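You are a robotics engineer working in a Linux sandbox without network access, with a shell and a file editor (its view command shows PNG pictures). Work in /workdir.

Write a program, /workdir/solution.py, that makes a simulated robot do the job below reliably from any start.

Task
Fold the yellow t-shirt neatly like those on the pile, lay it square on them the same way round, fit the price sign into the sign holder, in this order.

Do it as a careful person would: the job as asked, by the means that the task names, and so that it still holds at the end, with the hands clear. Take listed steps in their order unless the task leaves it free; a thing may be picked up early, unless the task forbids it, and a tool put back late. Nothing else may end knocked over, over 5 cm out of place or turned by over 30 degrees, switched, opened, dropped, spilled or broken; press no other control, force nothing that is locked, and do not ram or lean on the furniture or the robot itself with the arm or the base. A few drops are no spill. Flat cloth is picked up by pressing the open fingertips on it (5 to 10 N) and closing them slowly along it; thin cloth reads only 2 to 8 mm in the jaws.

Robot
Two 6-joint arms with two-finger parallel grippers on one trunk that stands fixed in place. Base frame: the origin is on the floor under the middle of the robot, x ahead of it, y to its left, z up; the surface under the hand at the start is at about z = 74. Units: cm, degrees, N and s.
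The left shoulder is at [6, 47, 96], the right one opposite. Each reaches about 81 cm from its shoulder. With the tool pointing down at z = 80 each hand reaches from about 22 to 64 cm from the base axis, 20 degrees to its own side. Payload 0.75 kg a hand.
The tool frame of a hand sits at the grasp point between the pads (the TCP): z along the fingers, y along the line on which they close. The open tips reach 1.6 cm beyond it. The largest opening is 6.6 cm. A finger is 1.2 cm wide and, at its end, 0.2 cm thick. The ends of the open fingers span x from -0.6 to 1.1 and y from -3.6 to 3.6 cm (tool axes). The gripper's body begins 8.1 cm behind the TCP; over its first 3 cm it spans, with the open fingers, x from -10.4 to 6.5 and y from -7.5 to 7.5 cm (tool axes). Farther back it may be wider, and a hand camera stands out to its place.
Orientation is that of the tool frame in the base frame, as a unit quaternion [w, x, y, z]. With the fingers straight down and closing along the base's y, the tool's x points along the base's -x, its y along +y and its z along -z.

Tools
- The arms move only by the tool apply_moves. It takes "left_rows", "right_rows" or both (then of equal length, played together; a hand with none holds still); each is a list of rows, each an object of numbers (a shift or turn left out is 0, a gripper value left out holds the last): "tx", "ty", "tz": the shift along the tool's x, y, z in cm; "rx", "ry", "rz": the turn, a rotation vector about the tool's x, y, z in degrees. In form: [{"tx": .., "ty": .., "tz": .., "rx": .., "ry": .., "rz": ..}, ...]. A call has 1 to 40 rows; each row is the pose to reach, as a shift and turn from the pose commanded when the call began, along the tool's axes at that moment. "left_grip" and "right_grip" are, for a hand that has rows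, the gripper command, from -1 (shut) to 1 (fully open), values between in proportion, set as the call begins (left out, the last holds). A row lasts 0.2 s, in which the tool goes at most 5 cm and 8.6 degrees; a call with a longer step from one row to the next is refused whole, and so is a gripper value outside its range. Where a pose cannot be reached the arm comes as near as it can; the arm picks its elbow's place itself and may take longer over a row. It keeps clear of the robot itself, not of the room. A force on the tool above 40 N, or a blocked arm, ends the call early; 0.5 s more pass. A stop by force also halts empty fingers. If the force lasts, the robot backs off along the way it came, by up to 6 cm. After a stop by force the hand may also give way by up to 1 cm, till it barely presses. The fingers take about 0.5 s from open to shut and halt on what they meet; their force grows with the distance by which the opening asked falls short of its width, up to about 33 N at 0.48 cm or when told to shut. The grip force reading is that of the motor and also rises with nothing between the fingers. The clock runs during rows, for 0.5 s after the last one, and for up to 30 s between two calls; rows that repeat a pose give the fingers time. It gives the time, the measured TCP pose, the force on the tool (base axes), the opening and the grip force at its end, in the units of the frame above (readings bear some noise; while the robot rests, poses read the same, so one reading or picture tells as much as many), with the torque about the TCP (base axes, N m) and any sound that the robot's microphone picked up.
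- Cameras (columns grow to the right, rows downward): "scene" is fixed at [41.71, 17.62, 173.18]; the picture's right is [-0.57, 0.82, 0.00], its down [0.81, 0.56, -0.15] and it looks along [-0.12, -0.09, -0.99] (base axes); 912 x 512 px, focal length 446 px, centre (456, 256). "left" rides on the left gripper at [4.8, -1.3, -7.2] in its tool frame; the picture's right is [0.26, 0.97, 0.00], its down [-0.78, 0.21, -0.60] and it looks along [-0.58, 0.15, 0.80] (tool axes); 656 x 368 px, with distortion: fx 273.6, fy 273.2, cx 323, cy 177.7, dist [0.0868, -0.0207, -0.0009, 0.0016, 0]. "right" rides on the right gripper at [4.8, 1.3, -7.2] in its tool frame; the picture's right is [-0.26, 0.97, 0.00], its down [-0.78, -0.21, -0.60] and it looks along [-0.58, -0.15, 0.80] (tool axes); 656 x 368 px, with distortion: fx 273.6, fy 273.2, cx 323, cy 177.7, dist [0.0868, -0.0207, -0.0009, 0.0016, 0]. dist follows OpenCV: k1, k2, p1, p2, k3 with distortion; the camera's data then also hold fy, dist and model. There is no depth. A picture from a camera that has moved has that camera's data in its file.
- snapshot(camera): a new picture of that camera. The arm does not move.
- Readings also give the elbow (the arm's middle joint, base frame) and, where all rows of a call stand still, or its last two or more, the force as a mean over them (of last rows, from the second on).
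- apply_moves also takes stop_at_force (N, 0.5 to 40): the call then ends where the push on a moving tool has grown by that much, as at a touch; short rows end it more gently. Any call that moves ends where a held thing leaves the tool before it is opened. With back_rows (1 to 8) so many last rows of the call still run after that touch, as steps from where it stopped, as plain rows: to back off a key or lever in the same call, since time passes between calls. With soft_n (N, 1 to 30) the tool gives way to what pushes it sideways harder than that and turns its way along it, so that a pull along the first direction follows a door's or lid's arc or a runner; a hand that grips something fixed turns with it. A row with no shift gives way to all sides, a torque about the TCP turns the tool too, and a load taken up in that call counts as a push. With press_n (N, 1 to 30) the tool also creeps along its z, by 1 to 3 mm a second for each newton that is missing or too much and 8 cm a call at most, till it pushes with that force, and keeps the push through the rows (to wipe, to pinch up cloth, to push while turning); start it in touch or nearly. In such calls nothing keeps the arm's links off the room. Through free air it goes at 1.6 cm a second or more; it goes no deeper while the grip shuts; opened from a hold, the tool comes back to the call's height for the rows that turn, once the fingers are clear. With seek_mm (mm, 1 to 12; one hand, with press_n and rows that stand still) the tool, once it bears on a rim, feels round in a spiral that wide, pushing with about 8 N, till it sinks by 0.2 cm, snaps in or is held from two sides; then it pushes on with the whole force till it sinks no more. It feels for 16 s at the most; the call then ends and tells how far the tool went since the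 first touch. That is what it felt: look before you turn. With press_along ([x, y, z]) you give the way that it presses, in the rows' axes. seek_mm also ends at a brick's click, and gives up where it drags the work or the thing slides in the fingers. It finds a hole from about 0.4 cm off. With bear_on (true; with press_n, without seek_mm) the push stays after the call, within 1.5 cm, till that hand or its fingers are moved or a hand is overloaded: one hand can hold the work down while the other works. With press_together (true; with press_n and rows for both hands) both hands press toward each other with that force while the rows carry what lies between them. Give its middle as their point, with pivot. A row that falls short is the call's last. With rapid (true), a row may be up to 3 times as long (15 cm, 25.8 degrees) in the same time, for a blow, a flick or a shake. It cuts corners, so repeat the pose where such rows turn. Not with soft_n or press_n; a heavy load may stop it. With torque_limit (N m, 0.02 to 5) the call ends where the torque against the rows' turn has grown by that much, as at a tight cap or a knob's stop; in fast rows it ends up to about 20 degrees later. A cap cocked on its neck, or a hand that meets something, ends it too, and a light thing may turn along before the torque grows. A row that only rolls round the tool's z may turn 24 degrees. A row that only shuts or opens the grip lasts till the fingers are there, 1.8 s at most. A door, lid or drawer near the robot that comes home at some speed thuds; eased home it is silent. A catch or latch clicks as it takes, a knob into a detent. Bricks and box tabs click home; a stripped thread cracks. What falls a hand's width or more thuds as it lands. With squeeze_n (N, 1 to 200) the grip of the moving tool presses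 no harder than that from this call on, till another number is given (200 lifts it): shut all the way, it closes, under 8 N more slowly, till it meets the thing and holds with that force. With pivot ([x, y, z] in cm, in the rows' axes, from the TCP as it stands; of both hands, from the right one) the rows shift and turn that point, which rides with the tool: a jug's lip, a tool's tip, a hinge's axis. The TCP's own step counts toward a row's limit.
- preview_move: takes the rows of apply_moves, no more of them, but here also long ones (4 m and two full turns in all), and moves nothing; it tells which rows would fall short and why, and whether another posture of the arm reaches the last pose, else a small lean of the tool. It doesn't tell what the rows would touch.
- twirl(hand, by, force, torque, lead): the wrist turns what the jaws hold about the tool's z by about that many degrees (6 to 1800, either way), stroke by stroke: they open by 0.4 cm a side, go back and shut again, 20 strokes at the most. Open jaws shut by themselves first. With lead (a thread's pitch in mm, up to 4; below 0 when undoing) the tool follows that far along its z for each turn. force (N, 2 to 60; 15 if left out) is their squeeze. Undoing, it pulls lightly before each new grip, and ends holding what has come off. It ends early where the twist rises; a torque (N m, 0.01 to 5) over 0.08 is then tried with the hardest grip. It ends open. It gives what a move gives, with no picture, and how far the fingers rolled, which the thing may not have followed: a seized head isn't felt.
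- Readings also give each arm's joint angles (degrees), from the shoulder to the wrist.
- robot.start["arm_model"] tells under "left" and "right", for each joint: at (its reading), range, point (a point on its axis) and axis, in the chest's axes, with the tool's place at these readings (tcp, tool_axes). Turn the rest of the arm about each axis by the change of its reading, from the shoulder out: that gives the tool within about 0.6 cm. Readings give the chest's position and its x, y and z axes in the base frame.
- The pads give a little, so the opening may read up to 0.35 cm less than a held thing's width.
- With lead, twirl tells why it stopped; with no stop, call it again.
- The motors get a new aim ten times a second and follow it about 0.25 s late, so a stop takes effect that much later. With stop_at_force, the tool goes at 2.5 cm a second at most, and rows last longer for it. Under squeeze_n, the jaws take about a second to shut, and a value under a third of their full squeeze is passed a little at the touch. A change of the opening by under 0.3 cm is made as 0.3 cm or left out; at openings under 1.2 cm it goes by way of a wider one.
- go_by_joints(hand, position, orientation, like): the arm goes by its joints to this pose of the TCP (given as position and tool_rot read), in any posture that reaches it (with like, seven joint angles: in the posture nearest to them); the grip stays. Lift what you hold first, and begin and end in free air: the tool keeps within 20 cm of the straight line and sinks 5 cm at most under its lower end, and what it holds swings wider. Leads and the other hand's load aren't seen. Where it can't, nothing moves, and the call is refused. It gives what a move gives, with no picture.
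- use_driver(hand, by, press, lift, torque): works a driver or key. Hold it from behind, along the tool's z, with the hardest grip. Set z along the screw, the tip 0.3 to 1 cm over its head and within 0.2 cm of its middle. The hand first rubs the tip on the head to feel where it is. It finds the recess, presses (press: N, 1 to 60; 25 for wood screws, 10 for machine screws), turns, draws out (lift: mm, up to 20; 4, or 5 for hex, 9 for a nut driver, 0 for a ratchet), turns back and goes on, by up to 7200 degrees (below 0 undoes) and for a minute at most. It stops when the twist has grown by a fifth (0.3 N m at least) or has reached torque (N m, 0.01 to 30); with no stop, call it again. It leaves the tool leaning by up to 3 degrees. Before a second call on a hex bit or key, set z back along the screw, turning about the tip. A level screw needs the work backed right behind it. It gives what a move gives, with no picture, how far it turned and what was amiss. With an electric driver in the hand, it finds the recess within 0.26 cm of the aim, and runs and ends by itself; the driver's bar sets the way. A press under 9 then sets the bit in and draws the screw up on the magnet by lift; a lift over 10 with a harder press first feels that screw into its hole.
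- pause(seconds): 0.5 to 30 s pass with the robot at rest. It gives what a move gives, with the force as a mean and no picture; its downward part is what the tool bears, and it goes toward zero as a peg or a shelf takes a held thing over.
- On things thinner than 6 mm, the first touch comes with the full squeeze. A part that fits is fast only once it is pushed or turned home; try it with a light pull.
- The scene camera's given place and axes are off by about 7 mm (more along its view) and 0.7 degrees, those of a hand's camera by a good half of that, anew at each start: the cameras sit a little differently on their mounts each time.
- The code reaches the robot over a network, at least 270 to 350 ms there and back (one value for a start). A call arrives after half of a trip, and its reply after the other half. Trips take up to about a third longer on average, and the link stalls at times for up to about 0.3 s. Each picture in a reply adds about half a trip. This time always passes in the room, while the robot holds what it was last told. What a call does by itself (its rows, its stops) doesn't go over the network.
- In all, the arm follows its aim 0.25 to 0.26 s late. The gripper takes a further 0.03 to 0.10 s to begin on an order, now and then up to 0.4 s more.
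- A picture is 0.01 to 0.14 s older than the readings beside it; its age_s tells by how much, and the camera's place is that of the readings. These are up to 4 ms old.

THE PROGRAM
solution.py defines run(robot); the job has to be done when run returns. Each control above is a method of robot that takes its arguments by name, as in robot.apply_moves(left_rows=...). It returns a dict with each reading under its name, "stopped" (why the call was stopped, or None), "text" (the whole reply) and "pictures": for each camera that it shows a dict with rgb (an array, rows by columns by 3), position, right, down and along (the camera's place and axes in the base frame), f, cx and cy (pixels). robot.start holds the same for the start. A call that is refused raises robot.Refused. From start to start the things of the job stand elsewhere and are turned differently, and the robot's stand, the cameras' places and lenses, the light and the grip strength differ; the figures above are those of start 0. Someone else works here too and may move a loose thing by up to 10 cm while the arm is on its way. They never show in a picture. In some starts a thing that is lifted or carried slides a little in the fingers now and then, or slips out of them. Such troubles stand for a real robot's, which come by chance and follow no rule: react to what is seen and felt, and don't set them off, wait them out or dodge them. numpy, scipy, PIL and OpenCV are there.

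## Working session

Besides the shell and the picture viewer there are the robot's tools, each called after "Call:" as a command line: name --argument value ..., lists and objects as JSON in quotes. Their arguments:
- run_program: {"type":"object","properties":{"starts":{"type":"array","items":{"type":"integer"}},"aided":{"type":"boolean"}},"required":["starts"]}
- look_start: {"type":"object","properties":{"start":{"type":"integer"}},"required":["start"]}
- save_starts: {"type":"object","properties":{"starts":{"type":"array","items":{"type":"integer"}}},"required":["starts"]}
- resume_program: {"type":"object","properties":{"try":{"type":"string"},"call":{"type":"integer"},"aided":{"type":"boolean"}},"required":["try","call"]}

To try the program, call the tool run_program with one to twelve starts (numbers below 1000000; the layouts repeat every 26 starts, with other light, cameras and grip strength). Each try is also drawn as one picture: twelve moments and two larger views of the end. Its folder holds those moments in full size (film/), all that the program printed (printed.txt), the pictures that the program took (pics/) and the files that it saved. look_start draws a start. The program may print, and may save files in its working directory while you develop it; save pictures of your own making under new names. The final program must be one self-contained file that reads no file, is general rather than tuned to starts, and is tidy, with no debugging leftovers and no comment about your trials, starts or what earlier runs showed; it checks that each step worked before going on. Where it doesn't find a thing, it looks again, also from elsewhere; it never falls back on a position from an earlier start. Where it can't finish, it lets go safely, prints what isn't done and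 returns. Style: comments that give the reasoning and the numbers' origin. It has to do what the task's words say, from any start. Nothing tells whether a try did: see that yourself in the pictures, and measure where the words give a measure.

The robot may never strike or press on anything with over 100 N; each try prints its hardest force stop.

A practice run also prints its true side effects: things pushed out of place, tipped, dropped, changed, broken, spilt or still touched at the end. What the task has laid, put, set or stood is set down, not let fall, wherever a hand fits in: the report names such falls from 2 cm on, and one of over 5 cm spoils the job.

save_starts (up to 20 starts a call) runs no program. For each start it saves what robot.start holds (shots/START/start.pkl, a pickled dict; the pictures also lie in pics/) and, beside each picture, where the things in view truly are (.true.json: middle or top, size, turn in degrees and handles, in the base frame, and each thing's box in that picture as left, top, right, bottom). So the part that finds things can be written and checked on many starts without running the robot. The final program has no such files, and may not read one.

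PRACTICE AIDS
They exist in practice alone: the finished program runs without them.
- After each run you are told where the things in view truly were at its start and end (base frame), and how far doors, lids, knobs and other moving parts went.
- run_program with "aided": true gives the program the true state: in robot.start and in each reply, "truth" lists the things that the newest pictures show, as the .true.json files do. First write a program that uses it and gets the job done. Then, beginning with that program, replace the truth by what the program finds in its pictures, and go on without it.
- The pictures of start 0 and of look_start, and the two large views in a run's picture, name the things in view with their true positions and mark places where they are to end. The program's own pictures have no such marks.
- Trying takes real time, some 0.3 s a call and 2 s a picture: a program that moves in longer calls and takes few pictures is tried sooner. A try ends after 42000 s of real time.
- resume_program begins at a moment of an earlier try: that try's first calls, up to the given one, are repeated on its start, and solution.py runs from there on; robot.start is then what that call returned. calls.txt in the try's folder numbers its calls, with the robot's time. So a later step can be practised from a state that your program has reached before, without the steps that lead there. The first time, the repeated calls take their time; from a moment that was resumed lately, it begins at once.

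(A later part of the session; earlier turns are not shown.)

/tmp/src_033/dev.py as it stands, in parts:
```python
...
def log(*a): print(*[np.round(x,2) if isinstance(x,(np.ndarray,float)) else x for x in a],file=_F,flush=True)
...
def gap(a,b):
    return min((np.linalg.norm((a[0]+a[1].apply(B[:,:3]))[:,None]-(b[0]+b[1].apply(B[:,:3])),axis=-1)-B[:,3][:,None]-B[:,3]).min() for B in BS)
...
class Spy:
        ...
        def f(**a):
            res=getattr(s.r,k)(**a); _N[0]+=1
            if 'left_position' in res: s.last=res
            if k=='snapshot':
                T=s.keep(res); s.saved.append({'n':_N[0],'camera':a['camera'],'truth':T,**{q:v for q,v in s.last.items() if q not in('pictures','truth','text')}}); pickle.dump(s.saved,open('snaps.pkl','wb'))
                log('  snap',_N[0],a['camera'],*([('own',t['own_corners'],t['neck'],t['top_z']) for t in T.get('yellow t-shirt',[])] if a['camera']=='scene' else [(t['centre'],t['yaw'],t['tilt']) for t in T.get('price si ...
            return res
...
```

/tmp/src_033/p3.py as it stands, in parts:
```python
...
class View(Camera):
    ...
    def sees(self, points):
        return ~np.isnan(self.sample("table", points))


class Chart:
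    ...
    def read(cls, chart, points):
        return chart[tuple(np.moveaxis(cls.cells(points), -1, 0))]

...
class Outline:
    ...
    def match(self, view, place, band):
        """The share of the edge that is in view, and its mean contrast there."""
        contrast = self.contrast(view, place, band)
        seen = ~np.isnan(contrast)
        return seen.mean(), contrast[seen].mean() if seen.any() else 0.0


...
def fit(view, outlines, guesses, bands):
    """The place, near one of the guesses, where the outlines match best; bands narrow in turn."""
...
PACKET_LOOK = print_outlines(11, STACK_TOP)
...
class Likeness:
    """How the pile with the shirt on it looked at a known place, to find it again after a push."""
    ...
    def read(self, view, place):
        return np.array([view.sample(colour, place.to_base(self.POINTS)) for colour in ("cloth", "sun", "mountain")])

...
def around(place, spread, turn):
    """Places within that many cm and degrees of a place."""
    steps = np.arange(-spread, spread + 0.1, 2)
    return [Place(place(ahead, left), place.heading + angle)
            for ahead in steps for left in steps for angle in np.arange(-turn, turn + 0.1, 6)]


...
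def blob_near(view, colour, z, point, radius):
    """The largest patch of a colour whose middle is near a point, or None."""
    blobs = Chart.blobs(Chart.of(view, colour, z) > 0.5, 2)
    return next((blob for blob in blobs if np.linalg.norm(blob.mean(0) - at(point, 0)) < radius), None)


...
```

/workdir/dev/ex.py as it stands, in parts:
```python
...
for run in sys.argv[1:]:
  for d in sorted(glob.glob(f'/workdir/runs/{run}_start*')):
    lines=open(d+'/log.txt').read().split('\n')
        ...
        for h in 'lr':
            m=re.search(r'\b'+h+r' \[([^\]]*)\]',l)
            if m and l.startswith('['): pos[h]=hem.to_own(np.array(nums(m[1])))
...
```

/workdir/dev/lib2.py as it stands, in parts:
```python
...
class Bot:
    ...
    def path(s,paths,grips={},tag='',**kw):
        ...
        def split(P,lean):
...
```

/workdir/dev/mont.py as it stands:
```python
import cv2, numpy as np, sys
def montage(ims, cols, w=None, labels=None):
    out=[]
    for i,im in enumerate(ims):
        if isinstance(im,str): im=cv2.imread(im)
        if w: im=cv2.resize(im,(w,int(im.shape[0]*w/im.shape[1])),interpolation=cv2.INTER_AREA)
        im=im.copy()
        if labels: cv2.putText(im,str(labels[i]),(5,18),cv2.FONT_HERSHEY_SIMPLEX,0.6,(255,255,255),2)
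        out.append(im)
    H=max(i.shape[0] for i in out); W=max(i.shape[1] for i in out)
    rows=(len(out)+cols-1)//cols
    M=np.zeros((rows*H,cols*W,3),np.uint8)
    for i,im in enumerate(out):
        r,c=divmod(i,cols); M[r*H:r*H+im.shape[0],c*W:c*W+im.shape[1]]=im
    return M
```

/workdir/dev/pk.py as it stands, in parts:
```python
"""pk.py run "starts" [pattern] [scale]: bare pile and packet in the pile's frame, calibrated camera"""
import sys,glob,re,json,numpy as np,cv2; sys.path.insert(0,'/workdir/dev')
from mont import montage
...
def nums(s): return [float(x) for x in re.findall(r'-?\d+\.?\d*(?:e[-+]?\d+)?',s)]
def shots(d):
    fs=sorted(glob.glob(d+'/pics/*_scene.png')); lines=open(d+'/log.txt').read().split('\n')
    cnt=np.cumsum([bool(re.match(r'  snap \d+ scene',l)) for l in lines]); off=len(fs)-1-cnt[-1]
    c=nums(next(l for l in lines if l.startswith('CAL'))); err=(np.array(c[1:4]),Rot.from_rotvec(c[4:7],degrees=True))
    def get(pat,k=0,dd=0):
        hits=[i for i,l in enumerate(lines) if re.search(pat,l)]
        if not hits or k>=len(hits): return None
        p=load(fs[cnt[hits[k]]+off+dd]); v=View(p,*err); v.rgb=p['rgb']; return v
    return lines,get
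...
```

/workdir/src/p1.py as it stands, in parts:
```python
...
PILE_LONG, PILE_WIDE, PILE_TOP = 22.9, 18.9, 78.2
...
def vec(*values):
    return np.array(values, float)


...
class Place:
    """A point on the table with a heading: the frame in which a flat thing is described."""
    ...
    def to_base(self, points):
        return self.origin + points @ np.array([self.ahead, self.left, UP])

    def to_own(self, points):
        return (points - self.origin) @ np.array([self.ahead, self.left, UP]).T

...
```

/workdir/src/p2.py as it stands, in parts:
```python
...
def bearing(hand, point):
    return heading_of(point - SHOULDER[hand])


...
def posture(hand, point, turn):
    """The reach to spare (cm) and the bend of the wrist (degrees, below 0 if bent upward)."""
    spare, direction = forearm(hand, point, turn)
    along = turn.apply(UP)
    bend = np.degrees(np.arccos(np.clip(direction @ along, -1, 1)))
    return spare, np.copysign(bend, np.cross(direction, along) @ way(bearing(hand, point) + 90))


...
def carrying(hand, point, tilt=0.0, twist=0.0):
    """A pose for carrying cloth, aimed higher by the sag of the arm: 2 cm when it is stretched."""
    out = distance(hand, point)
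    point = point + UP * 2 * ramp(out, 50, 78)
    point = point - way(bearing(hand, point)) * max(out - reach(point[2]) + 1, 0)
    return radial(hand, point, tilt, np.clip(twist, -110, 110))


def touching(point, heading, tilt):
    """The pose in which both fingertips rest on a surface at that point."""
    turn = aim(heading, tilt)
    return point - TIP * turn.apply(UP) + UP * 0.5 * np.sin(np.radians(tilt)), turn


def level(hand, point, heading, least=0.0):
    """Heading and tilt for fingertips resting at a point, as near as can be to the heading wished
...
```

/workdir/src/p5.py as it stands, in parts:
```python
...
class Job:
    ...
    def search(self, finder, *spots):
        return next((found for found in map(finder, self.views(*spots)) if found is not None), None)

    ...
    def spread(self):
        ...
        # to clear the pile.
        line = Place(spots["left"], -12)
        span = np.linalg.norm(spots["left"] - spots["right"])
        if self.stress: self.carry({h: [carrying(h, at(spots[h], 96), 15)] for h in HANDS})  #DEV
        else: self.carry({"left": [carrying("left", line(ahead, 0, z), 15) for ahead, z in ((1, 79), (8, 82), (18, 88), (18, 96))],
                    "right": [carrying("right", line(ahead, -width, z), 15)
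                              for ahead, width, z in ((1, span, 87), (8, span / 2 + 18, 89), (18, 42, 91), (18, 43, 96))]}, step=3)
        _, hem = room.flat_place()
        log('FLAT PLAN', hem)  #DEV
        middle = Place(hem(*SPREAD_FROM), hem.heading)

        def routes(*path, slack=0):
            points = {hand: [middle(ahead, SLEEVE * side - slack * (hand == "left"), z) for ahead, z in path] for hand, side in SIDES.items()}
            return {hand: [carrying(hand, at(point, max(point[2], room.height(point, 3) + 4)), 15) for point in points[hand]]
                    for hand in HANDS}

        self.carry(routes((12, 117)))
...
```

```bash
cd /workdir; python3 - <<'E'
import sys,glob,re; sys.path.insert(0,'/workdir/dev')
from pk import *
for run in ('033','034'):
  for d in sorted(glob.glob(f'/workdir/runs/{run}_start*')):
    lines=open(d+'/log.txt').read().split('\n')
    try: p=nums(next(l for l in lines if l.startswith('FLAT PLAN'))); l=next(l for l in lines if l.startswith('FLAT (')); f=nums(l)
    except Exception: continue
    P=Place(vec(p[0],p[1],0),p[2]); h=[l for l in lines if l.startswith('HANG first')]
    i=lines.index(l); last=[x for x in lines[:i] if ' carry ' in x][-1]
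    pos=[P.to_own(np.array(nums(re.search(r'\b'+k+r' \[([^\]]*)\]',last)[1]))).round(1) for k in 'lr']
    print(run,d[-2:],p,'landed',P.to_own(vec(f[3],f[4],0))[:2].round(1),round(f[5]-p[2]),'None' in l,h[0][10:50] if h else '',*pos)
E
grep -n "" runs/034_start57/log.txt | sed -n '/FOOT/,$p' | cut -c1-330
```

```text
033 53 [42.7, 36.5, -60.0] landed [5.1 4.4] -7 False  [28.4 19.3 80.4] [ 27.8 -25.1  80.5]
033 55 [42.0, 34.2, -50.0] landed [4.3 4.7] -16 False  [28.2 19.6 81. ] [ 27.7 -24.7  82. ]
033 56 [35.0, 42.2, -50.0] landed [-2.3 -1. ] 0 False  [28.3 19.6 81.1] [ 27.4 -24.6  80.5]
033 58 [41.3, 39.4, -55.0] landed [-0.1  1.4] -3 False  [27.5 19.9 80.6] [ 27.6 -24.8  80.2]
033 59 [43.3, 36.4, -55.0] landed [0.1 2.5] -5 False  [28.5 18.9 80.8] [ 27.4 -24.8  80.4]
033 62 [38.3, 39.4, -55.0] landed [-0.7  2.8] -5 False  [27.5 19.6 80.2] [ 27.7 -24.8  80.3]
033 67 [38.4, 32.3, -35.0] landed [1.  0.5] -1 False  [28.3 19.2 81.9] [ 27.5 -24.8  82.5]
033 70 [41.3, 39.4, -55.0] landed [-2.1 -0.6] 0 False  [28.2 19.9 82.4] [ 27.9 -24.7  80.6]
033 72 [30.5, 29.7, -20.0] landed [-1.1 -0.9] -2 False  [27.4 19.9 80. ] [ 27.6 -25.2  81.9]
033 74 [42.3, 36.4, -55.0] landed [-0.4  1.7] -5 False  [28.  19.3 81.2] [ 27.7 -24.9  80.1]
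033 75 [43.3, 35.4, -55.0] landed [-0.   2.1] -5 False  [27.6 20.1 81.1] [ 27.3 -25.1  80.2]
034 53 [42.9, 36.0, -60.0] landed [4.5 5.2] -3 True  lag -1.3 1,17,-28 -1,-11,-26 -1,-22,1 3 [28.3 19.1 80.5] [ 27.9 -24.5  80.8]
034 55 [42.4, 32.8, -50.0] landed [4.  4.1] 8 True  lag -0.3 1,19,-27 -1,-10,-26 -1,-22,1 1 [28.  19.5 80.8] [ 27.6 -24.7  82.4]
034 57 [41.1, 34.4, -45.0] landed [ 3.3 -2.2] 1 False  lag -1.3 1,14,-26 -2,-15,-26 -2,-21,-1  [27.9 19.7 81.4] [ 28.  -24.9  80.1]
034 60 [32.0, 24.5, -20.0] landed [3.3 3. ] 6 False  lag -0.8 -2,18,-27 0,-9,-27 -1,-22,0 0, [27.5 18.6 80.1] [ 27.2 -24.8  81.9]
034 63 [43.9, 37.0, -60.0] landed [0.1 3. ] -7 False  lag 0.1 1,14,-30 -1,-15,-27 -1,-23,0 1, [28.4 19.  80.9] [ 28.  -24.7  80. ]
034 65 [43.2, 34.9, -65.0] landed [-2.4  1.2] -4 False  lag 0.7 0,15,-32 -1,-15,-31 -1,-22,0 1, [27.6 20.1 82.3] [ 27.6 -24.8  80.8]
034 69 [43.6, 37.0, -55.0] landed [0.6 2.6] -5 False  lag -1.3 2,19,-29 -2,-9,-31 0,-22,-2 1, [28.1 19.5 81. ] [ 27.7 -25.   80.2]
034 70 [41.6, 39.0, -55.0] landed [-3.3 -1.5] 4 False  lag -0.5 0,14,-32 -2,-14,-31 -1,-22,-1  [28.  19.7 81.1] [ 28.  -24.5  80.5]
034 72 [31.0, 29.5, -20.0] landed [-0.8 -0.5] -3 False  lag -1.2 2,17,-29 0,-11,-31 0,-22,-2 1, [27.2 19.9 79.8] [ 27.6 -25.2  82. ]
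034 73 [42.9, 37.0, -60.0] landed [-2.5  0.1] -2 False  lag -0.8 1,16,-29 -3,-13,-30 -2,-22,-1  [27.9 18.9 80.3] [ 28.4 -24.4  80. ]
034 75 [43.6, 36.0, -55.0] landed [0.5 2.1] -6 False  lag -0.1 1,14,-31 -1,-15,-28 -1,-23,1 0 [27.8 20.1 80.8] [ 27.1 -25.2  80.4]
034 77 [43.6, 37.0, -55.0] landed [0.5 2.1] -4 False  lag -0.8 2,17,-27 -3,-11,-29 -1,-22,-1  [27.  20.1 80.6] [ 28.1 -25.1  80.2]
284:FOOT [38.33 -1.51 74.91]
285:[211 insert_sign t=392.3 w=3168] r [38.3 -1.4 79.2] e[ 0.  0. -0.] F[14 -2 11] o1.22 g20.9 q[ 55   3  72 -41] 
286:[212 release t=393.9 w=3169] r [35.9 -0.5 78.1] e[-2.4  0.9 -1.1] F[ 2 -4  3] o6.6 g0.0 q[ 55   5  73 -40] 
287:[213 release t=395.3 w=3169] r [35.2 -0.8 84.1] e[-3.   0.6 -4.1] F[-1 -1 -2] o6.6 g0.1 q[ 50   5  84 -40] 
288:[214 close_view t=396.4 w=3170] r [35.  -1.7 84. ] e[-3.   0.9 -3.6] F[ 4  7 -1] o6.6 g0.1 q[ 56   6  80 -41] 
289:[215 close_view t=397.8 w=3171] r [35.  -1.6 82.5] e[-2.9  1.  -2. ] F[1 2 0] o6.6 g0.0 q[ 60   6  75 -41] 
290:[216 close_view t=399.0 w=3171] r [37.3 -2.2 84.5] e[-3.   1.1 -1.7] F[-4 -6  1] o6.6 g0.1 q[ 55   5  79 -43] 
291:  snap 217 right ([38.0, 0.9, 77.1], -90.0, 16) ([59.2, 1.1], 0.0) ([59.6, 1.6], 3.0)
292:CLOSE [(np.float32(0.66454595), np.float64(0.0), (37.9 -0.8 h95.5))]
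293:CLOSE [(np.float32(0.6558019), np.float64(-1.0), (36.9 -0.6 h95.7))]
294:SEATED [0.27 1.02 0.  ]
295:[218 straddle t=403.3 w=3176] r [35.2  0.2 81.3] e[-2.7  0.8 -0.9] F[-4 -8  7] o4.46 g0.0 q[ 55   5  75 -39] 
296:[219 straddle t=404.5 w=3176] r [36.8 -0.2 81.4] e[-3.1  1.1 -1.5] F[-4 -5  2] o4.49 g0.1 q[ 51   6  78 -41] 
297:[220 straddle t=405.9 w=3177] r [38.1  0.1 81. ] e[-1.9  1.4  1.3] F[ 0 -6 19] o4.51 g0.8 q[ 51   5  75 -41] 
298:[221 straddle t=407.1 w=3178] r [38.4  0.1 80.8] e[-1.4  2.1  2.6] F[ 5  0 34] o4.56 g0.8 q[ 53   5  71 -41] 
299:[222 straddle t=408.4 w=3179] r [37.2 -0.8 77.8] e[-2.1  1.8  1. ] F[-3 -4  1] o4.51 g0.1 q[ 57   5  69 -41] ['stopped in row 2 (right hand): the force on the tool passed its limit at 88 N (the readings are from after the stop); the commanded pose is now the me']
300:[223 sign_is_upright t=410.1 w=3180] r [38.3 -1.1 78.1] e[ 1.1 -0.3  0.4] F[6 2 2] o1.51 g2.9 q[ 56   4  69 -42] 
301:[224 release t=411.5 w=3180] r [37.5 -0.6 78.1] e[0.3 0.2 0.3] F[2 2 0] o6.6 g0.0 q[ 56   5  69 -42] 
302:[225 release t=412.9 w=3181] r [37.  -1.1 84.8] e[-0.2 -0.4 -2. ] F[-1 -1 -2] o6.6 g0.1 q[ 53   5  80 -41] 
303:[226 close_view t=413.9 w=3182] r [37.7 -2.6 86.1] e[-0.3  0.  -1.4] F[ 4  6 -1] o6.6 g0.0 q[ 56   4  79 -42] 
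304:[227 close_view t=415.3 w=3182] r [38.1 -2.6 84.8] e[0.1 0.  0.3] F[1 3 2] o6.6 g0.0 q[ 59   4  74 -42] 
305:[228 close_view t=416.6 w=3183] r [38.1 -2.5 84.8] e[0.2 0.1 0.4] F[3 2 1] o6.6 g0.0 q[ 59   4  74 -42] 
306:  snap 229 right ([38.6, 1.0, 77.1], -90.0, 0) ([59.2, 1.1], 0.0) ([59.6, 1.6], 3.0)
307:CLOSE [(np.float32(0.74135494), np.float64(0.0), (37.8 -0.8 h96.3))]
308:CLOSE [(np.float32(0.50324667), np.float64(-1.0), (37.8 -0.5 h90.6))]
309:SEATED [ 0.35 -0.06  0.  ]
310:[230 park t=420.7 w=3187] r [38.  -2.8 94.3] e[ 0.1 -0.1 -1.7] F[ 0 -1 -1] o6.6 g0.0 q[ 44   4  93 -42] 
311:[231 park t=423.4 w=3189] r [ 32.8 -61.6 109.3] e[ 0.5 -0.1 -0.8] F[ 3 -2  2] o6.6 g0.1 q[94  3 96  0] 
312:  snap 232 scene ('own', [[66.4, -0.4, 78.3], [67.2, 0.7, 78.6], [55.2, 3.8, 80.7], [57.2, 1.6, 79.0]], [67.6, 1.2, 79.9], 83.5)
313:STATE end {'name': 'yellow t-shirt', 'centre': [57.4, 2.4, 79.8], 'corners': [[50.8, -5.9, 80.6], [69.8, -4.4, 78.3], [68.6, 10.4, 79.2], [48.0, 9.3, 81.3]], 'top_z': 83.5, 'own_corners': [[66.4, -0.4, 78.3], [67.2, 0.7, 78.6], [55.2, 3.8, 80.7], [57.2, 1.6, 79.0]], 'lies_open': 0.25, 'neck': [67.6, 1.2, 79.9]}
```

```bash
cd /workdir; grep -n -B6 -A4 -i "force" runs/034_start65/log.txt | cut -c1-330 | head -40; grep -h -E "SEATED|FOOT" runs/034_start*/log.txt | tr '\n' ' '
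```

```text
91-[70 pinch t=130.5 w=452] l [46.2 37.2 75.8] e[ 0.2 -0.1  0. ] F[-2  1  9] o1.19 g0.6 q[105   1  42  89] 
92-[71 pinch t=131.5 w=465] l [46.3 37.2 75.8] e[ 0.  -0.   0.3] F[-3  0 11] o0.39 g5.8 q[105   1  42  89] 
93-[72 grip_test t=133.4 w=491] l [46.3 37.2 75.8] e[ 0.1 -0.   0.3] F[0 0 5] o0.74 g0.0 q[105   1  42  89] 
94-[73 grip_test t=134.4 w=506] l [46.3 37.2 75.8] e[ 0.1 -0.   0.3] F[1 1 3] o0.31 g23.1 q[105   1  42  89] 
95-GRIP left [(0.39, 5.8), (0.74, 0.0), ('R1', 0.31, 23.1)]
96-[74 pinch t=136.2 w=534] r [40.5 14.8 76.2] e[-0.2 -0.1 -0. ] F[-4 -8  8] o3.98 g0.9 q[ 48  31  26 -40] 
97:[75 pinch t=137.3 w=548] r [40.1 15.  76.2] e[-0.4  0.2  0. ] F[-1 -2  0] o1.69 g0.2 q[ 47  32  26 -41] ['stopped in row 1 (right hand): the force on the tool passed its limit at 40 N (the readings are from after the stop); the commanded pose is now the me']
98-[76 pinch t=138.9 w=569] r [40.1 15.  76.2] e[0.  0.  0.3] F[1 0 0] o0.36 g3.0 q[ 47  32  26 -40] 
99-[77 grip_test t=140.5 w=590] r [40.1 15.1 76.2] e[0.  0.1 0.3] F[-2 -4  0] o0.55 g0.2 q[ 47  32  26 -41] 
100-[78 grip_test t=141.5 w=603] r [40.1 15.1 76.2] e[0.  0.1 0.4] F[2 2 0] o0.25 g27.1 q[ 47  32  26 -41] 
101-GRIP right [(0.36, 3.0), (0.55, 0.2), ('R6', 0.25, 27.1)]
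FOOT [38.65 -4.15 74.67] SEATED [-0.03  0.05  0.  ] FOOT [ 37.86 -14.53  76.03] FOOT [ 38.45 -14.31  74.67] SEATED [-0.25  0.17  0.  ] FOOT [38.33 -1.51 74.91] SEATED [0.27 1.02 0.  ] SEATED [ 0.35 -0.06  0.  ] FOOT [ 33.06 -13.59  75.23] SEATED [0.05 0.12 0.  ] FOOT [38.36 -5.34 74.74] SEATED [0.05 0.21 0.  ] FOOT [38.23 -4.64 74.66] SEATED [-0.28  0.19  0.  ] FOOT [43.42 -4.74 74.63] SEATED [0.06 0.06 0.  ] FOOT [43.44  0.32 74.54] SEATED [-0.01  0.23  0.  ] FOOT [33.35 -9.22 74.76] SEATED [-0.07  0.15  0.  ] FOOT [38.21 -5.27 75.45] FOOT [38.27 -4.98 74.82] SEATED [-0.1   0.14  0.  ] FOOT [43.72 -9.46 74.53] SEATED [-0.29  0.18  0.  ] FOOT [44.41 -3.8  76.17] FOOT [44.2  -3.63 76.2 ] FOOT [43.86 -3.11 76.15] FOOT [45.23 -5.11 76.16] FOOT [45.45 -3.88 76.22] FOOT [43.75 -4.66 75.93] 
```

```bash
cd /workdir; for s in 63 72 57 75 69 60; do echo == $s; sed -n '/^HELD AT/,/^STATE laid/p' runs/034_start$s/log.txt | grep -E "miss|HELD|REACH|GAP" | tr -s ' ' | tr '\n' ' '; echo; grep -m1 REL runs/034_start$s/log.txt; done; grep -l slipped runs/0[23]*/log.txt; grep -h DISTURBED runs/03*/log.txt | awk '$2>5' ; grep -c "PILE MOVED" runs/03*/log.txt | grep -v ":0"; grep -il "moved by\|someone" runs/03*/*.txt | head
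```

```text
== 63
HELD AT [ 4.52 -7.63 79.34] [17.88 -7.12 78.85]  GAP 124 -0.4 10 13  GAP 125 -0.1 0 2  miss [ 1.59 -1.23 -0.32] [ 0.99 0.94 -0.6 ]  GAP 126 1.0 0 3  miss [-0.02 0.34 -2.06] [ 0.02 -0.11 -0.56]  miss [-0.21 0.05 -0.44] [ 0.1 -0.25 0.42]  miss [-0.31 -0.29 -1.07] [-0.31 -0.06 -0.28]  miss [-0.03 0.31 -0.44] [0.16 0.34 0.21]  miss [-0.06 0.09 -0.01] [ 0.08 -0.08 0.73]  miss [-0.01 0.15 0. ] [-0.01 0.1 0.27]  miss [-0.26 0.35 1.98] [-1.01 -0.07 -2.84]  miss [-0.09 -0.08 0.7 ] [-0. -0.35 -1.58]  miss [ 0.05 -0.18 0.15] [ 0.06 -0.34 -0.89]  GAP 135 0.8 0 1  miss [ 0.04 -0.21 0.16] [ 0.09 -0.24 -0.57]  GAP 136 0.8 0 1  GAP 137 0.8 2 3 
   REL [7.5, -3.5, 6.3, 1.9, 1.9, 0.1, 0.1, 0.4, 10.0, -1.3] [-8.5, -8.1, 11.6, -6.1, 10.4, 6.2, -10.4, 6.4] 83.5
== 72
HELD AT [ 3.76 -8.02 79.44] [19.16 -7.26 79.09]  GAP 119 0.5 10 13  GAP 120 0.1 0 2  miss [ 2.02 -0.89 -0.37] [1.31 0.85 0.02]  GAP 121 0.9 0 3  miss [-0.11 -0.63 -2.84] [-0.23 -0.07 -0.76]  miss [-0.33 0.12 -0.4 ] [-0.13 -0.03 0.51]  miss [-0.19 0.31 -0.44] [-0.26 0.08 -0.48]  miss [-0.23 0.24 -0.2 ] [-0.12 0.07 0.28]  miss [-0.22 0.21 -0.09] [-0.17 0.21 -0.09]  miss [-0.2 0.27 -0.02] [-0.18 0.29 -0.03]  miss [0.31 0.31 2.11] [ 0.04 -0.31 -1.25]  miss [-0.3 -0.27 0.66] [ 0.02 -0.37 0.51]  miss [-0.05 -0.09 0.2 ] [ 0.14 -0.03 0.45]  miss [-0.08 -0.18 0.06] [ 0.1 -0.09 0.06] 
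   REL [5.0, -3.2, 9.2, -2.4, 2.1, 1.4, -5.4, -2.6, 9.0, -0.0] [-9.5, -7.5, 9.5, -8.8, 9.5, 5.4, -12.9, 7.1] 82.0
== 57
HELD AT [ 4.37 -7.59 79.33] [19.06 -7.15 78.46]  GAP 157 0.9 10 13  miss [ 1.59 -1.98 -1.9 ] [ 1.31 0.93 -0.47]  miss [-0.18 0.01 -1.66] [-0.15 -0.05 0.1 ]  miss [-0.3 0.19 -0.7 ] [-0.26 -0.27 -0.68]  miss [-0.28 0.29 -0.25] [-0.07 0.04 0.21]  miss [-0.23 0.09 -0.21] [-0.11 0.08 0.05]  miss [0.03 0.22 0.06] [0.08 0.07 0.24]  miss [0.04 0.29 0.03] [0.16 0.2 0.49]  miss [0.06 0.38 2.01] [-1.07 -0.18 -3.83]  miss [-0.33 -0.01 0.59] [ 0.06 -0.36 -0.64]  miss [-0.08 -0.24 0.15] [-0.03 -0.17 -0.65]  miss [-0.08 -0.36 0.19] [ 0.01 -0.21 -0.6 ] 
   REL [7.9, -2.5, 8.6, -1.4, -3.4, 1.3, -1.4, -0.9, 9.1, -0.9] [-7.6, -8.5, 11.4, -6.5, 9.8, 8.3, -10.8, 6.6] 83.5
== 75
HELD AT [ 5.07 -7.46 78.55] [18.88 -6.89 78.96]  miss [ 1.37 0.01 -0.76] [1.24 0.96 0.02]  GAP 153 1.0 0 3  miss [ 0.44 -0.95 0.98] [-0.34 -0.27 -0.54]  miss [-0.35 -0.43 -3.42] [ 0.07 -0.17 -0.18]  miss [-0.35 0.33 -1.09] [-0.19 0.11 -0.11]  miss [-0.21 0.11 -0.17] [0.03 0.09 0.67]  GAP 157 0.9 2 3  miss [-0.24 -0.02 -0.17] [-0.15 0.12 0.04]  GAP 158 0.9 0 1  miss [-0.13 0.17 -0.17] [-0.15 0.23 -0.07]  miss [0.36 0.71 2.07] [-0.5 -0.11 -2.11]  miss [-0.07 -0.18 0.73] [ 0.12 -0.43 -0.61]  miss [-0.22 -0.29 0.45] [-0.15 -0.47 -1.27]  miss [-0.12 -0.48 0.35] [ 0.12 -0.34 -0.28] 
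   REL [8.7, -1.7, 5.6, 1.2, -0.3, 2.1, -2.1, -3.3, 9.1, -0.2] [-8.3, -8.9, 10.6, -5.5, 11.7, 7.6, -11.2, 6.7] 83.2
== 69
HELD AT [ 3.17 -7.59 79.2 ] [17.79 -6.99 78.94]  miss [ 1.62 -1.4 -0.12] [ 1.32 0.76 -0.36]  miss [-0.1 -0.4 -3.31] [-0.27 -0.24 -0.45]  miss [-0.13 -0.09 -0.32] [ 0.08 -0.17 0.23]  miss [-0.31 0.36 -0.25] [-0.35 0.11 -0.57]  miss [-0.15 0.37 -0.05] [0.18 0.11 0.15]  miss [-0.31 0.13 0.02] [0.07 0.01 0.26]  miss [-0.18 0.24 0.14] [0.01 0.13 0.16]  miss [0.17 0.38 2.01] [-0.87 -0.16 -3.16]  miss [-0.21 -0.2 0.46] [-0.11 -0.39 -0.71]  miss [-0.11 -0.06 0.25] [-0.03 -0.18 -0.69]  miss [-0.07 -0.13 0.08] [-0.03 -0.2 -0.66] 
   REL [6.0, 0.1, 7.0, -2.8, 1.0, 1.5, -4.7, -1.5, 8.5, 1.4] [-8.9, -7.6, 9.0, -8.0, 8.8, 9.0, -13.3, 7.9] 82.9
== 60
HELD AT [ 5.09 -7.69 78.66] [18.83 -7.08 79.34]  miss [ 1.55 -1.17 -0.33] [ 0.91 0.15 -0.91]  miss [ 0.36 -0.32 -3.02] [ 0.43 0.04 -2.55]  miss [-0.63 -0.18 -0.07] [-0.36 -0.29 2.22]  miss [-0.22 0.39 -0.17] [-0.15 0.19 0.32]  miss [-0.33 0.29 -0.1 ] [-0.39 0.02 -0.32]  miss [-0.35 0.15 -0.09] [-0.15 -0.32 0.01]  miss [-0.1 0.27 0.06] [0.13 0.29 0.03]  miss [0.74 0.24 1.85] [-0.12 0.13 -2.39]  miss [-0.24 -0.16 0.7 ] [-0.04 -0.07 -0.43]  GAP 162 0.6 0 2  miss [-0.18 0.06 0.12] [ 0.03 -0.11 -0.05]  GAP 163 0.1 0 1  miss [-0.12 -0.15 0.04] [ 0.05 -0.17 -0.13]  GAP 164 0.1 0 1  GAP 165 0.1 2 3 
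   REL [8.7, 2.8, 7.6, -1.9, -0.5, 1.2, -3.3, 0.9, 8.7, 2.0] [-8.0, -9.2, 12.4, -3.6, 9.9, 10.3, -13.0, 8.2] 82.9
runs/030_start24/log.txt
runs/032_start18/log.txt
runs/033_start75/log.txt
runs/030_start16/log.txt:1
runs/030_start19/log.txt:1
```

```bash
cd /workdir; ls runs/034_start75 runs/034_start75/film; grep -n "stages((" -A2 /tmp/src_033/p5.py; grep -n "CREASE =\|PINCH =" /tmp/src_033/p1.py; python3 - <<'E'
import cv2,glob,numpy as np
L=[]
for s in (75,57,69,72,63,60):
    f=sorted(glob.glob(f'/workdir/runs/034_start{s}/pics/*_right.png'))
    print(s,[x[-13:] for x in f])
E
```

```text
runs/034_start75:
calls.txt
film
film.png
log.txt
pics
printed.txt
snaps.pkl
solution.py

runs/034_start75/film:
00_0s.png
01_17s.png
02_50s.png
03_84s.png
04_117s.png
05_149s.png
06_203s.png
07_275s.png
08_344s.png
09_365s.png
10_387s.png
11_426s.png
407:        self.carry({hand: [pose(hand, stage[hand]) for stage in stages((-1, 25), (-5.5, 41))] for hand in HANDS}, step=3.5, hold=2)
408-        # The left sleeve and flap go down leftward, the front back over them, the right flap under it.
409:        self.lead(stages((-5.5, 38), (-5.5, 34), (-2, 29.5), (2.3, 25), (7, 20.5), (10.8, 15.7), (10.8, 15.7),
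410-                         (3, 11), (-5, 5), (-7.4, 2.8), (-7.4, 2.8)), pose)
411-        self.release(HANDS, 2.5)
36:CREASE = 9.3                    # from the middle to the long folds, half the pile's width
37:NEAR_PINCH, FAR_PINCH = 2.0, 18.6   # from the cross fold to the left and the right hand's pinch
75 ['000_right.png', '026_right.png', '208_right.png', '211_right.png', '235_right.png']
57 ['000_right.png', '025_right.png', '215_right.png', '218_right.png', '242_right.png', '255_right.png']
69 ['000_right.png', '025_right.png', '226_right.png', '230_right.png', '254_right.png']
72 ['000_right.png', '178_right.png', '182_right.png', '206_right.png']
63 ['000_right.png', '175_right.png', '180_right.png', '204_right.png']
60 ['000_right.png', '214_right.png', '218_right.png', '241_right.png']
```

View /workdir/runs/034_start75/film.png

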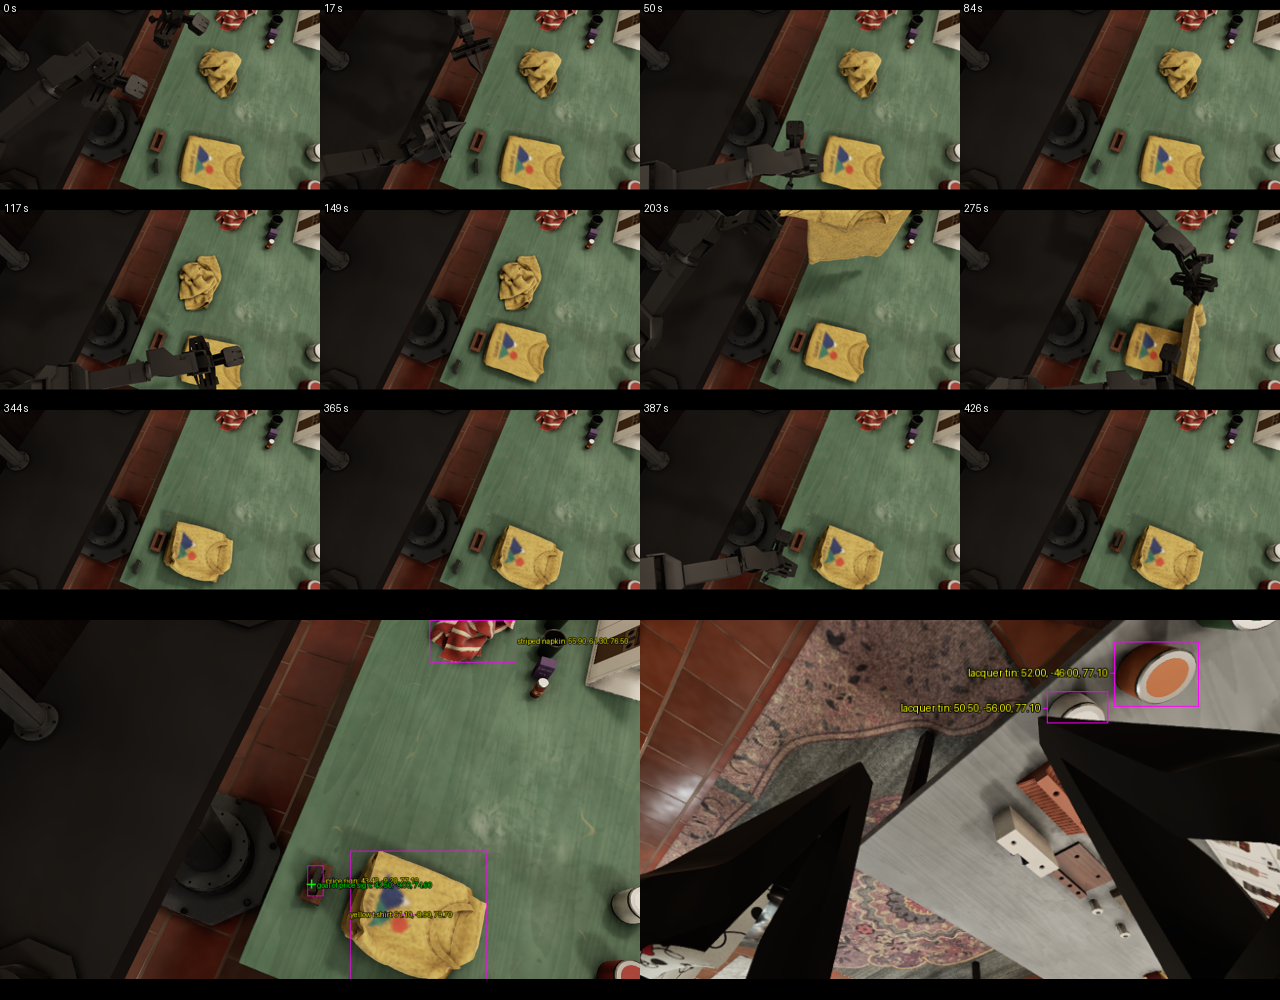

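```bash
cd /workdir; cat > dev/pm.py <<'E'
import sys,glob,re; sys.path.insert(0,'/workdir/dev')
from pk import *
for run in sys.argv[1:]:
  for d in sorted(glob.glob(f'/workdir/runs/{run}_start*')):
    lines,get=shots(d); v=get('^STATE laid')
    if not v: continue
    x=nums(next(l for l in lines if l.startswith('DOUBLED PLAN'))); F=Place(vec(x[0],x[1],0),x[2]); P=Place(F(10.9,-(3.2 if run>='034' else 4.8)),F.heading)
    pr=fit(v,PACKET_LOOK,around(P,4,12),(2,1,.5))
    z=PILE_TOP+1
    blob=blob_near(v,'cloth',z,P.origin,10); own=P.to_own(blob)[:,:2]
    lo,hi=np.percentile(own,[.2,99.8],axis=0)
    print(run,d[-2:],'print',P.to_own(pr.origin)[:2].round(1),round(pr.heading-P.heading),[round(float(o.match(v,pr,1)[1]),2) for o in PACKET_LOOK],'near %.1f far %.1f right %.1f left %.1f'%(-lo[0]-11.45,hi[0]-11.45,-lo[1]-9.45,hi[1]-9.45),'seen %.2f'%v.sees(P.to_base(Likeness.POINTS)).mean())
E
python3 dev/pm.py 033 034
```

```text
033 55 print [1.3 0.2] 5 [0.46, 0.54] near 0.1 far -0.2 right 2.1 left 1.5 seen 1.00
033 56 print [ 0.3 -0.7] -1 [0.45, 0.54] near 0.1 far 0.3 right 0.5 left 1.4 seen 1.00
033 58 print [ 0.2 -1.1] -1 [0.45, 0.67] near 0.4 far 1.1 right 2.2 left 1.1 seen 1.00
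033 59 print [-0.4 -0.4] 11 [0.76, 0.55] near 0.1 far 0.6 right 2.2 left 1.3 seen 0.95
033 62 print [1.5 0.1] -3 [0.46, 0.41] near -0.9 far 0.9 right 2.2 left 1.1 seen 1.00
033 67 print [ 1.1 -0.5] 3 [0.64, 0.67] near 1.3 far 0.5 right -0.0 left 0.8 seen 1.00
033 70 print [ 0.6 -1.1] 2 [0.75, 0.35] near 5.2 far 1.0 right 0.8 left 0.5 seen 1.00
033 72 print [-0.3 -1.1] 2 [0.88, 0.71] near 1.1 far 1.0 right 2.1 left 2.3 seen 1.00
033 74 print [0.5 0.6] -1 [0.73, 0.39] near -0.0 far 0.3 right 1.8 left 2.2 seen 1.00
034 57 print [-0.1 -1.3] -4 [0.7, 0.74] near -0.5 far 0.4 right 0.8 left -1.2 seen 0.84
034 60 print [-1.4 -1. ] 9 [0.17, 0.66] near 1.3 far 0.8 right 0.9 left 0.5 seen 1.00
034 63 print [ 1.  -1.7] -5 [0.66, 0.76] near -0.0 far -0.6 right -0.1 left -0.4 seen 0.86
034 65 print [-0.3 -1.5] -7 [0.64, 0.71] near 2.9 far 0.2 right 2.7 left 0.3 seen 1.00
034 69 print [-0.5 -0.7] 6 [0.24, 0.57] near 1.2 far -0.6 right -0.1 left 1.3 seen 1.00
034 70 print [ 0.1 -1.1] -5 [0.48, 0.49] near 4.6 far -0.5 right -0.7 left 0.4 seen 1.00
034 72 print [-0.5 -0.5] 9 [0.48, 0.62] near 1.8 far -0.8 right -0.1 left -0.9 seen 1.00
034 73 print [-0.8 -0.3] 10 [0.38, 0.3] near 5.4 far -1.3 right -0.7 left 2.1 seen 1.00
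034 75 print [-0.8 -0.9] 3 [0.75, 0.64] near -0.2 far 0.5 right 0.7 left -0.8 seen 0.97
034 77 print [ 0.3 -0.9] 0 [0.67, 0.76] near 4.5 far -1.6 right 2.7 left -0.2 seen 0.81
```

```bash
cd /workdir; cat > /tmp/g.py <<'E'
import sys,os; os.chdir('/tmp')
src=''.join(open(f'/workdir/src/p{i}.py').read() for i in(1,2,3,4,5,6))+open('/workdir/src/dev.py').read(); exec(src)
for P in (Place(vec(58,-4,0),-10),Place(vec(58,-7,0),4),Place(vec(54,-3,0),-5),Place(vec(56,-8,0),10)):
  for far,hd in ((19,38),(19.6,38),(19.6,30),(19.6,22)):
    fold=Place(P(-12.5,4.2),P.heading); H={};poses={}
    for h,a,d,t in(('right',far,hd,35),('left',3.3,-15,45)):
        s=fold(a,-7.8,78.5); H[h],tl=level(h,s,fold.heading+d,t); poses[h]=touching(s,H[h],tl)
    out=[gap(poses['left'],poses['right'])]
    for left,z in((-1,25),(-6,38),(2,22),(10,13),(-5.3,3)):
        q={h:carrying(h,P(a-11.9,left,PILE_TOP+z+(h=='left')*min(z/6,2.2)),t,0) for h,a,t in(('right',far-.5,35),('left',3.8,50))}
        q={h:carrying(h,q[h][0],t,H[h]-bearing(h,q[h][0])) for h,t in(('right',35),('left',50))}
        out.append(gap(q['left'],q['right']))
    print(P,far,hd,round(H['right']-P.heading),round(bearing('right',poses['right'][0])-P.heading),np.round(out,1),np.round(posture('right',*poses['right']),1))
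E
python3 /tmp/g.py
```

```text
(58.0 -4.0 h-10.0) 19 38 38 44 [4.8 4.5 2.2 4.5 4.5 3.6] [ 2.9 35.9]
(58.0 -4.0 h-10.0) 19.6 38 38 43 [5.3 4.7 2.5 4.8 4.8 4. ] [ 2.5 37.1]
(58.0 -4.0 h-10.0) 19.6 30 30 43 [4.6 5.4 3.1 5.4 5.4 4. ] [ 2.1 39.7]
(58.0 -4.0 h-10.0) 19.6 22 22 43 [3.3 5.3 3.7 5.4 6.  4.3] [ 1.5 44.5]
(58.0 -7.0 h4.0) 19 38 38 28 [4.3 2.8 1.2 2.9 2.9 2.7] [ 2.7 37.1]
(58.0 -7.0 h4.0) 19.6 38 38 28 [4.8 3.2 1.4 3.3 3.2 3. ] [ 2.2 38.8]
(58.0 -7.0 h4.0) 19.6 30 30 28 [4.9 3.7 1.4 3.8 3.6 3. ] [ 2.4 37. ]
(58.0 -7.0 h4.0) 19.6 22 22 28 [3.6 3.8 1.4 4.  4.2 3.1] [ 2.3 37.5]
(54.0 -3.0 h-5.0) 19 38 38 41 [4.8 4.3 2.8 4.3 4.6 2.5] [ 5.  30.3]
(54.0 -3.0 h-5.0) 19.6 38 38 41 [5.3 4.7 3.1 4.7 5.  2.8] [ 4.6 31.3]
(54.0 -3.0 h-5.0) 19.6 30 30 41 [4.6 4.5 3.8 4.5 4.7 2.8] [ 4.3 33.3]
(54.0 -3.0 h-5.0) 19.6 22 22 41 [3.3 4.4 4.4 4.4 4.6 3. ] [ 3.8 37.4]
(56.0 -8.0 h10.0) 19 38 38 22 [4.4 3.  1.1 3.  3.3 2.7] [ 4.  35.4]
(56.0 -8.0 h10.0) 19.6 38 38 22 [5.  3.4 1.3 3.2 3.7 3. ] [ 3.4 36.9]
(56.0 -8.0 h10.0) 19.6 30 30 22 [5.  3.8 1.3 3.2 3.4 3. ] [ 3.8 33.6]
(56.0 -8.0 h10.0) 19.6 22 22 22 [4.1 3.8 1.3 3.2 3.1 3. ] [ 4.  32.6]
```

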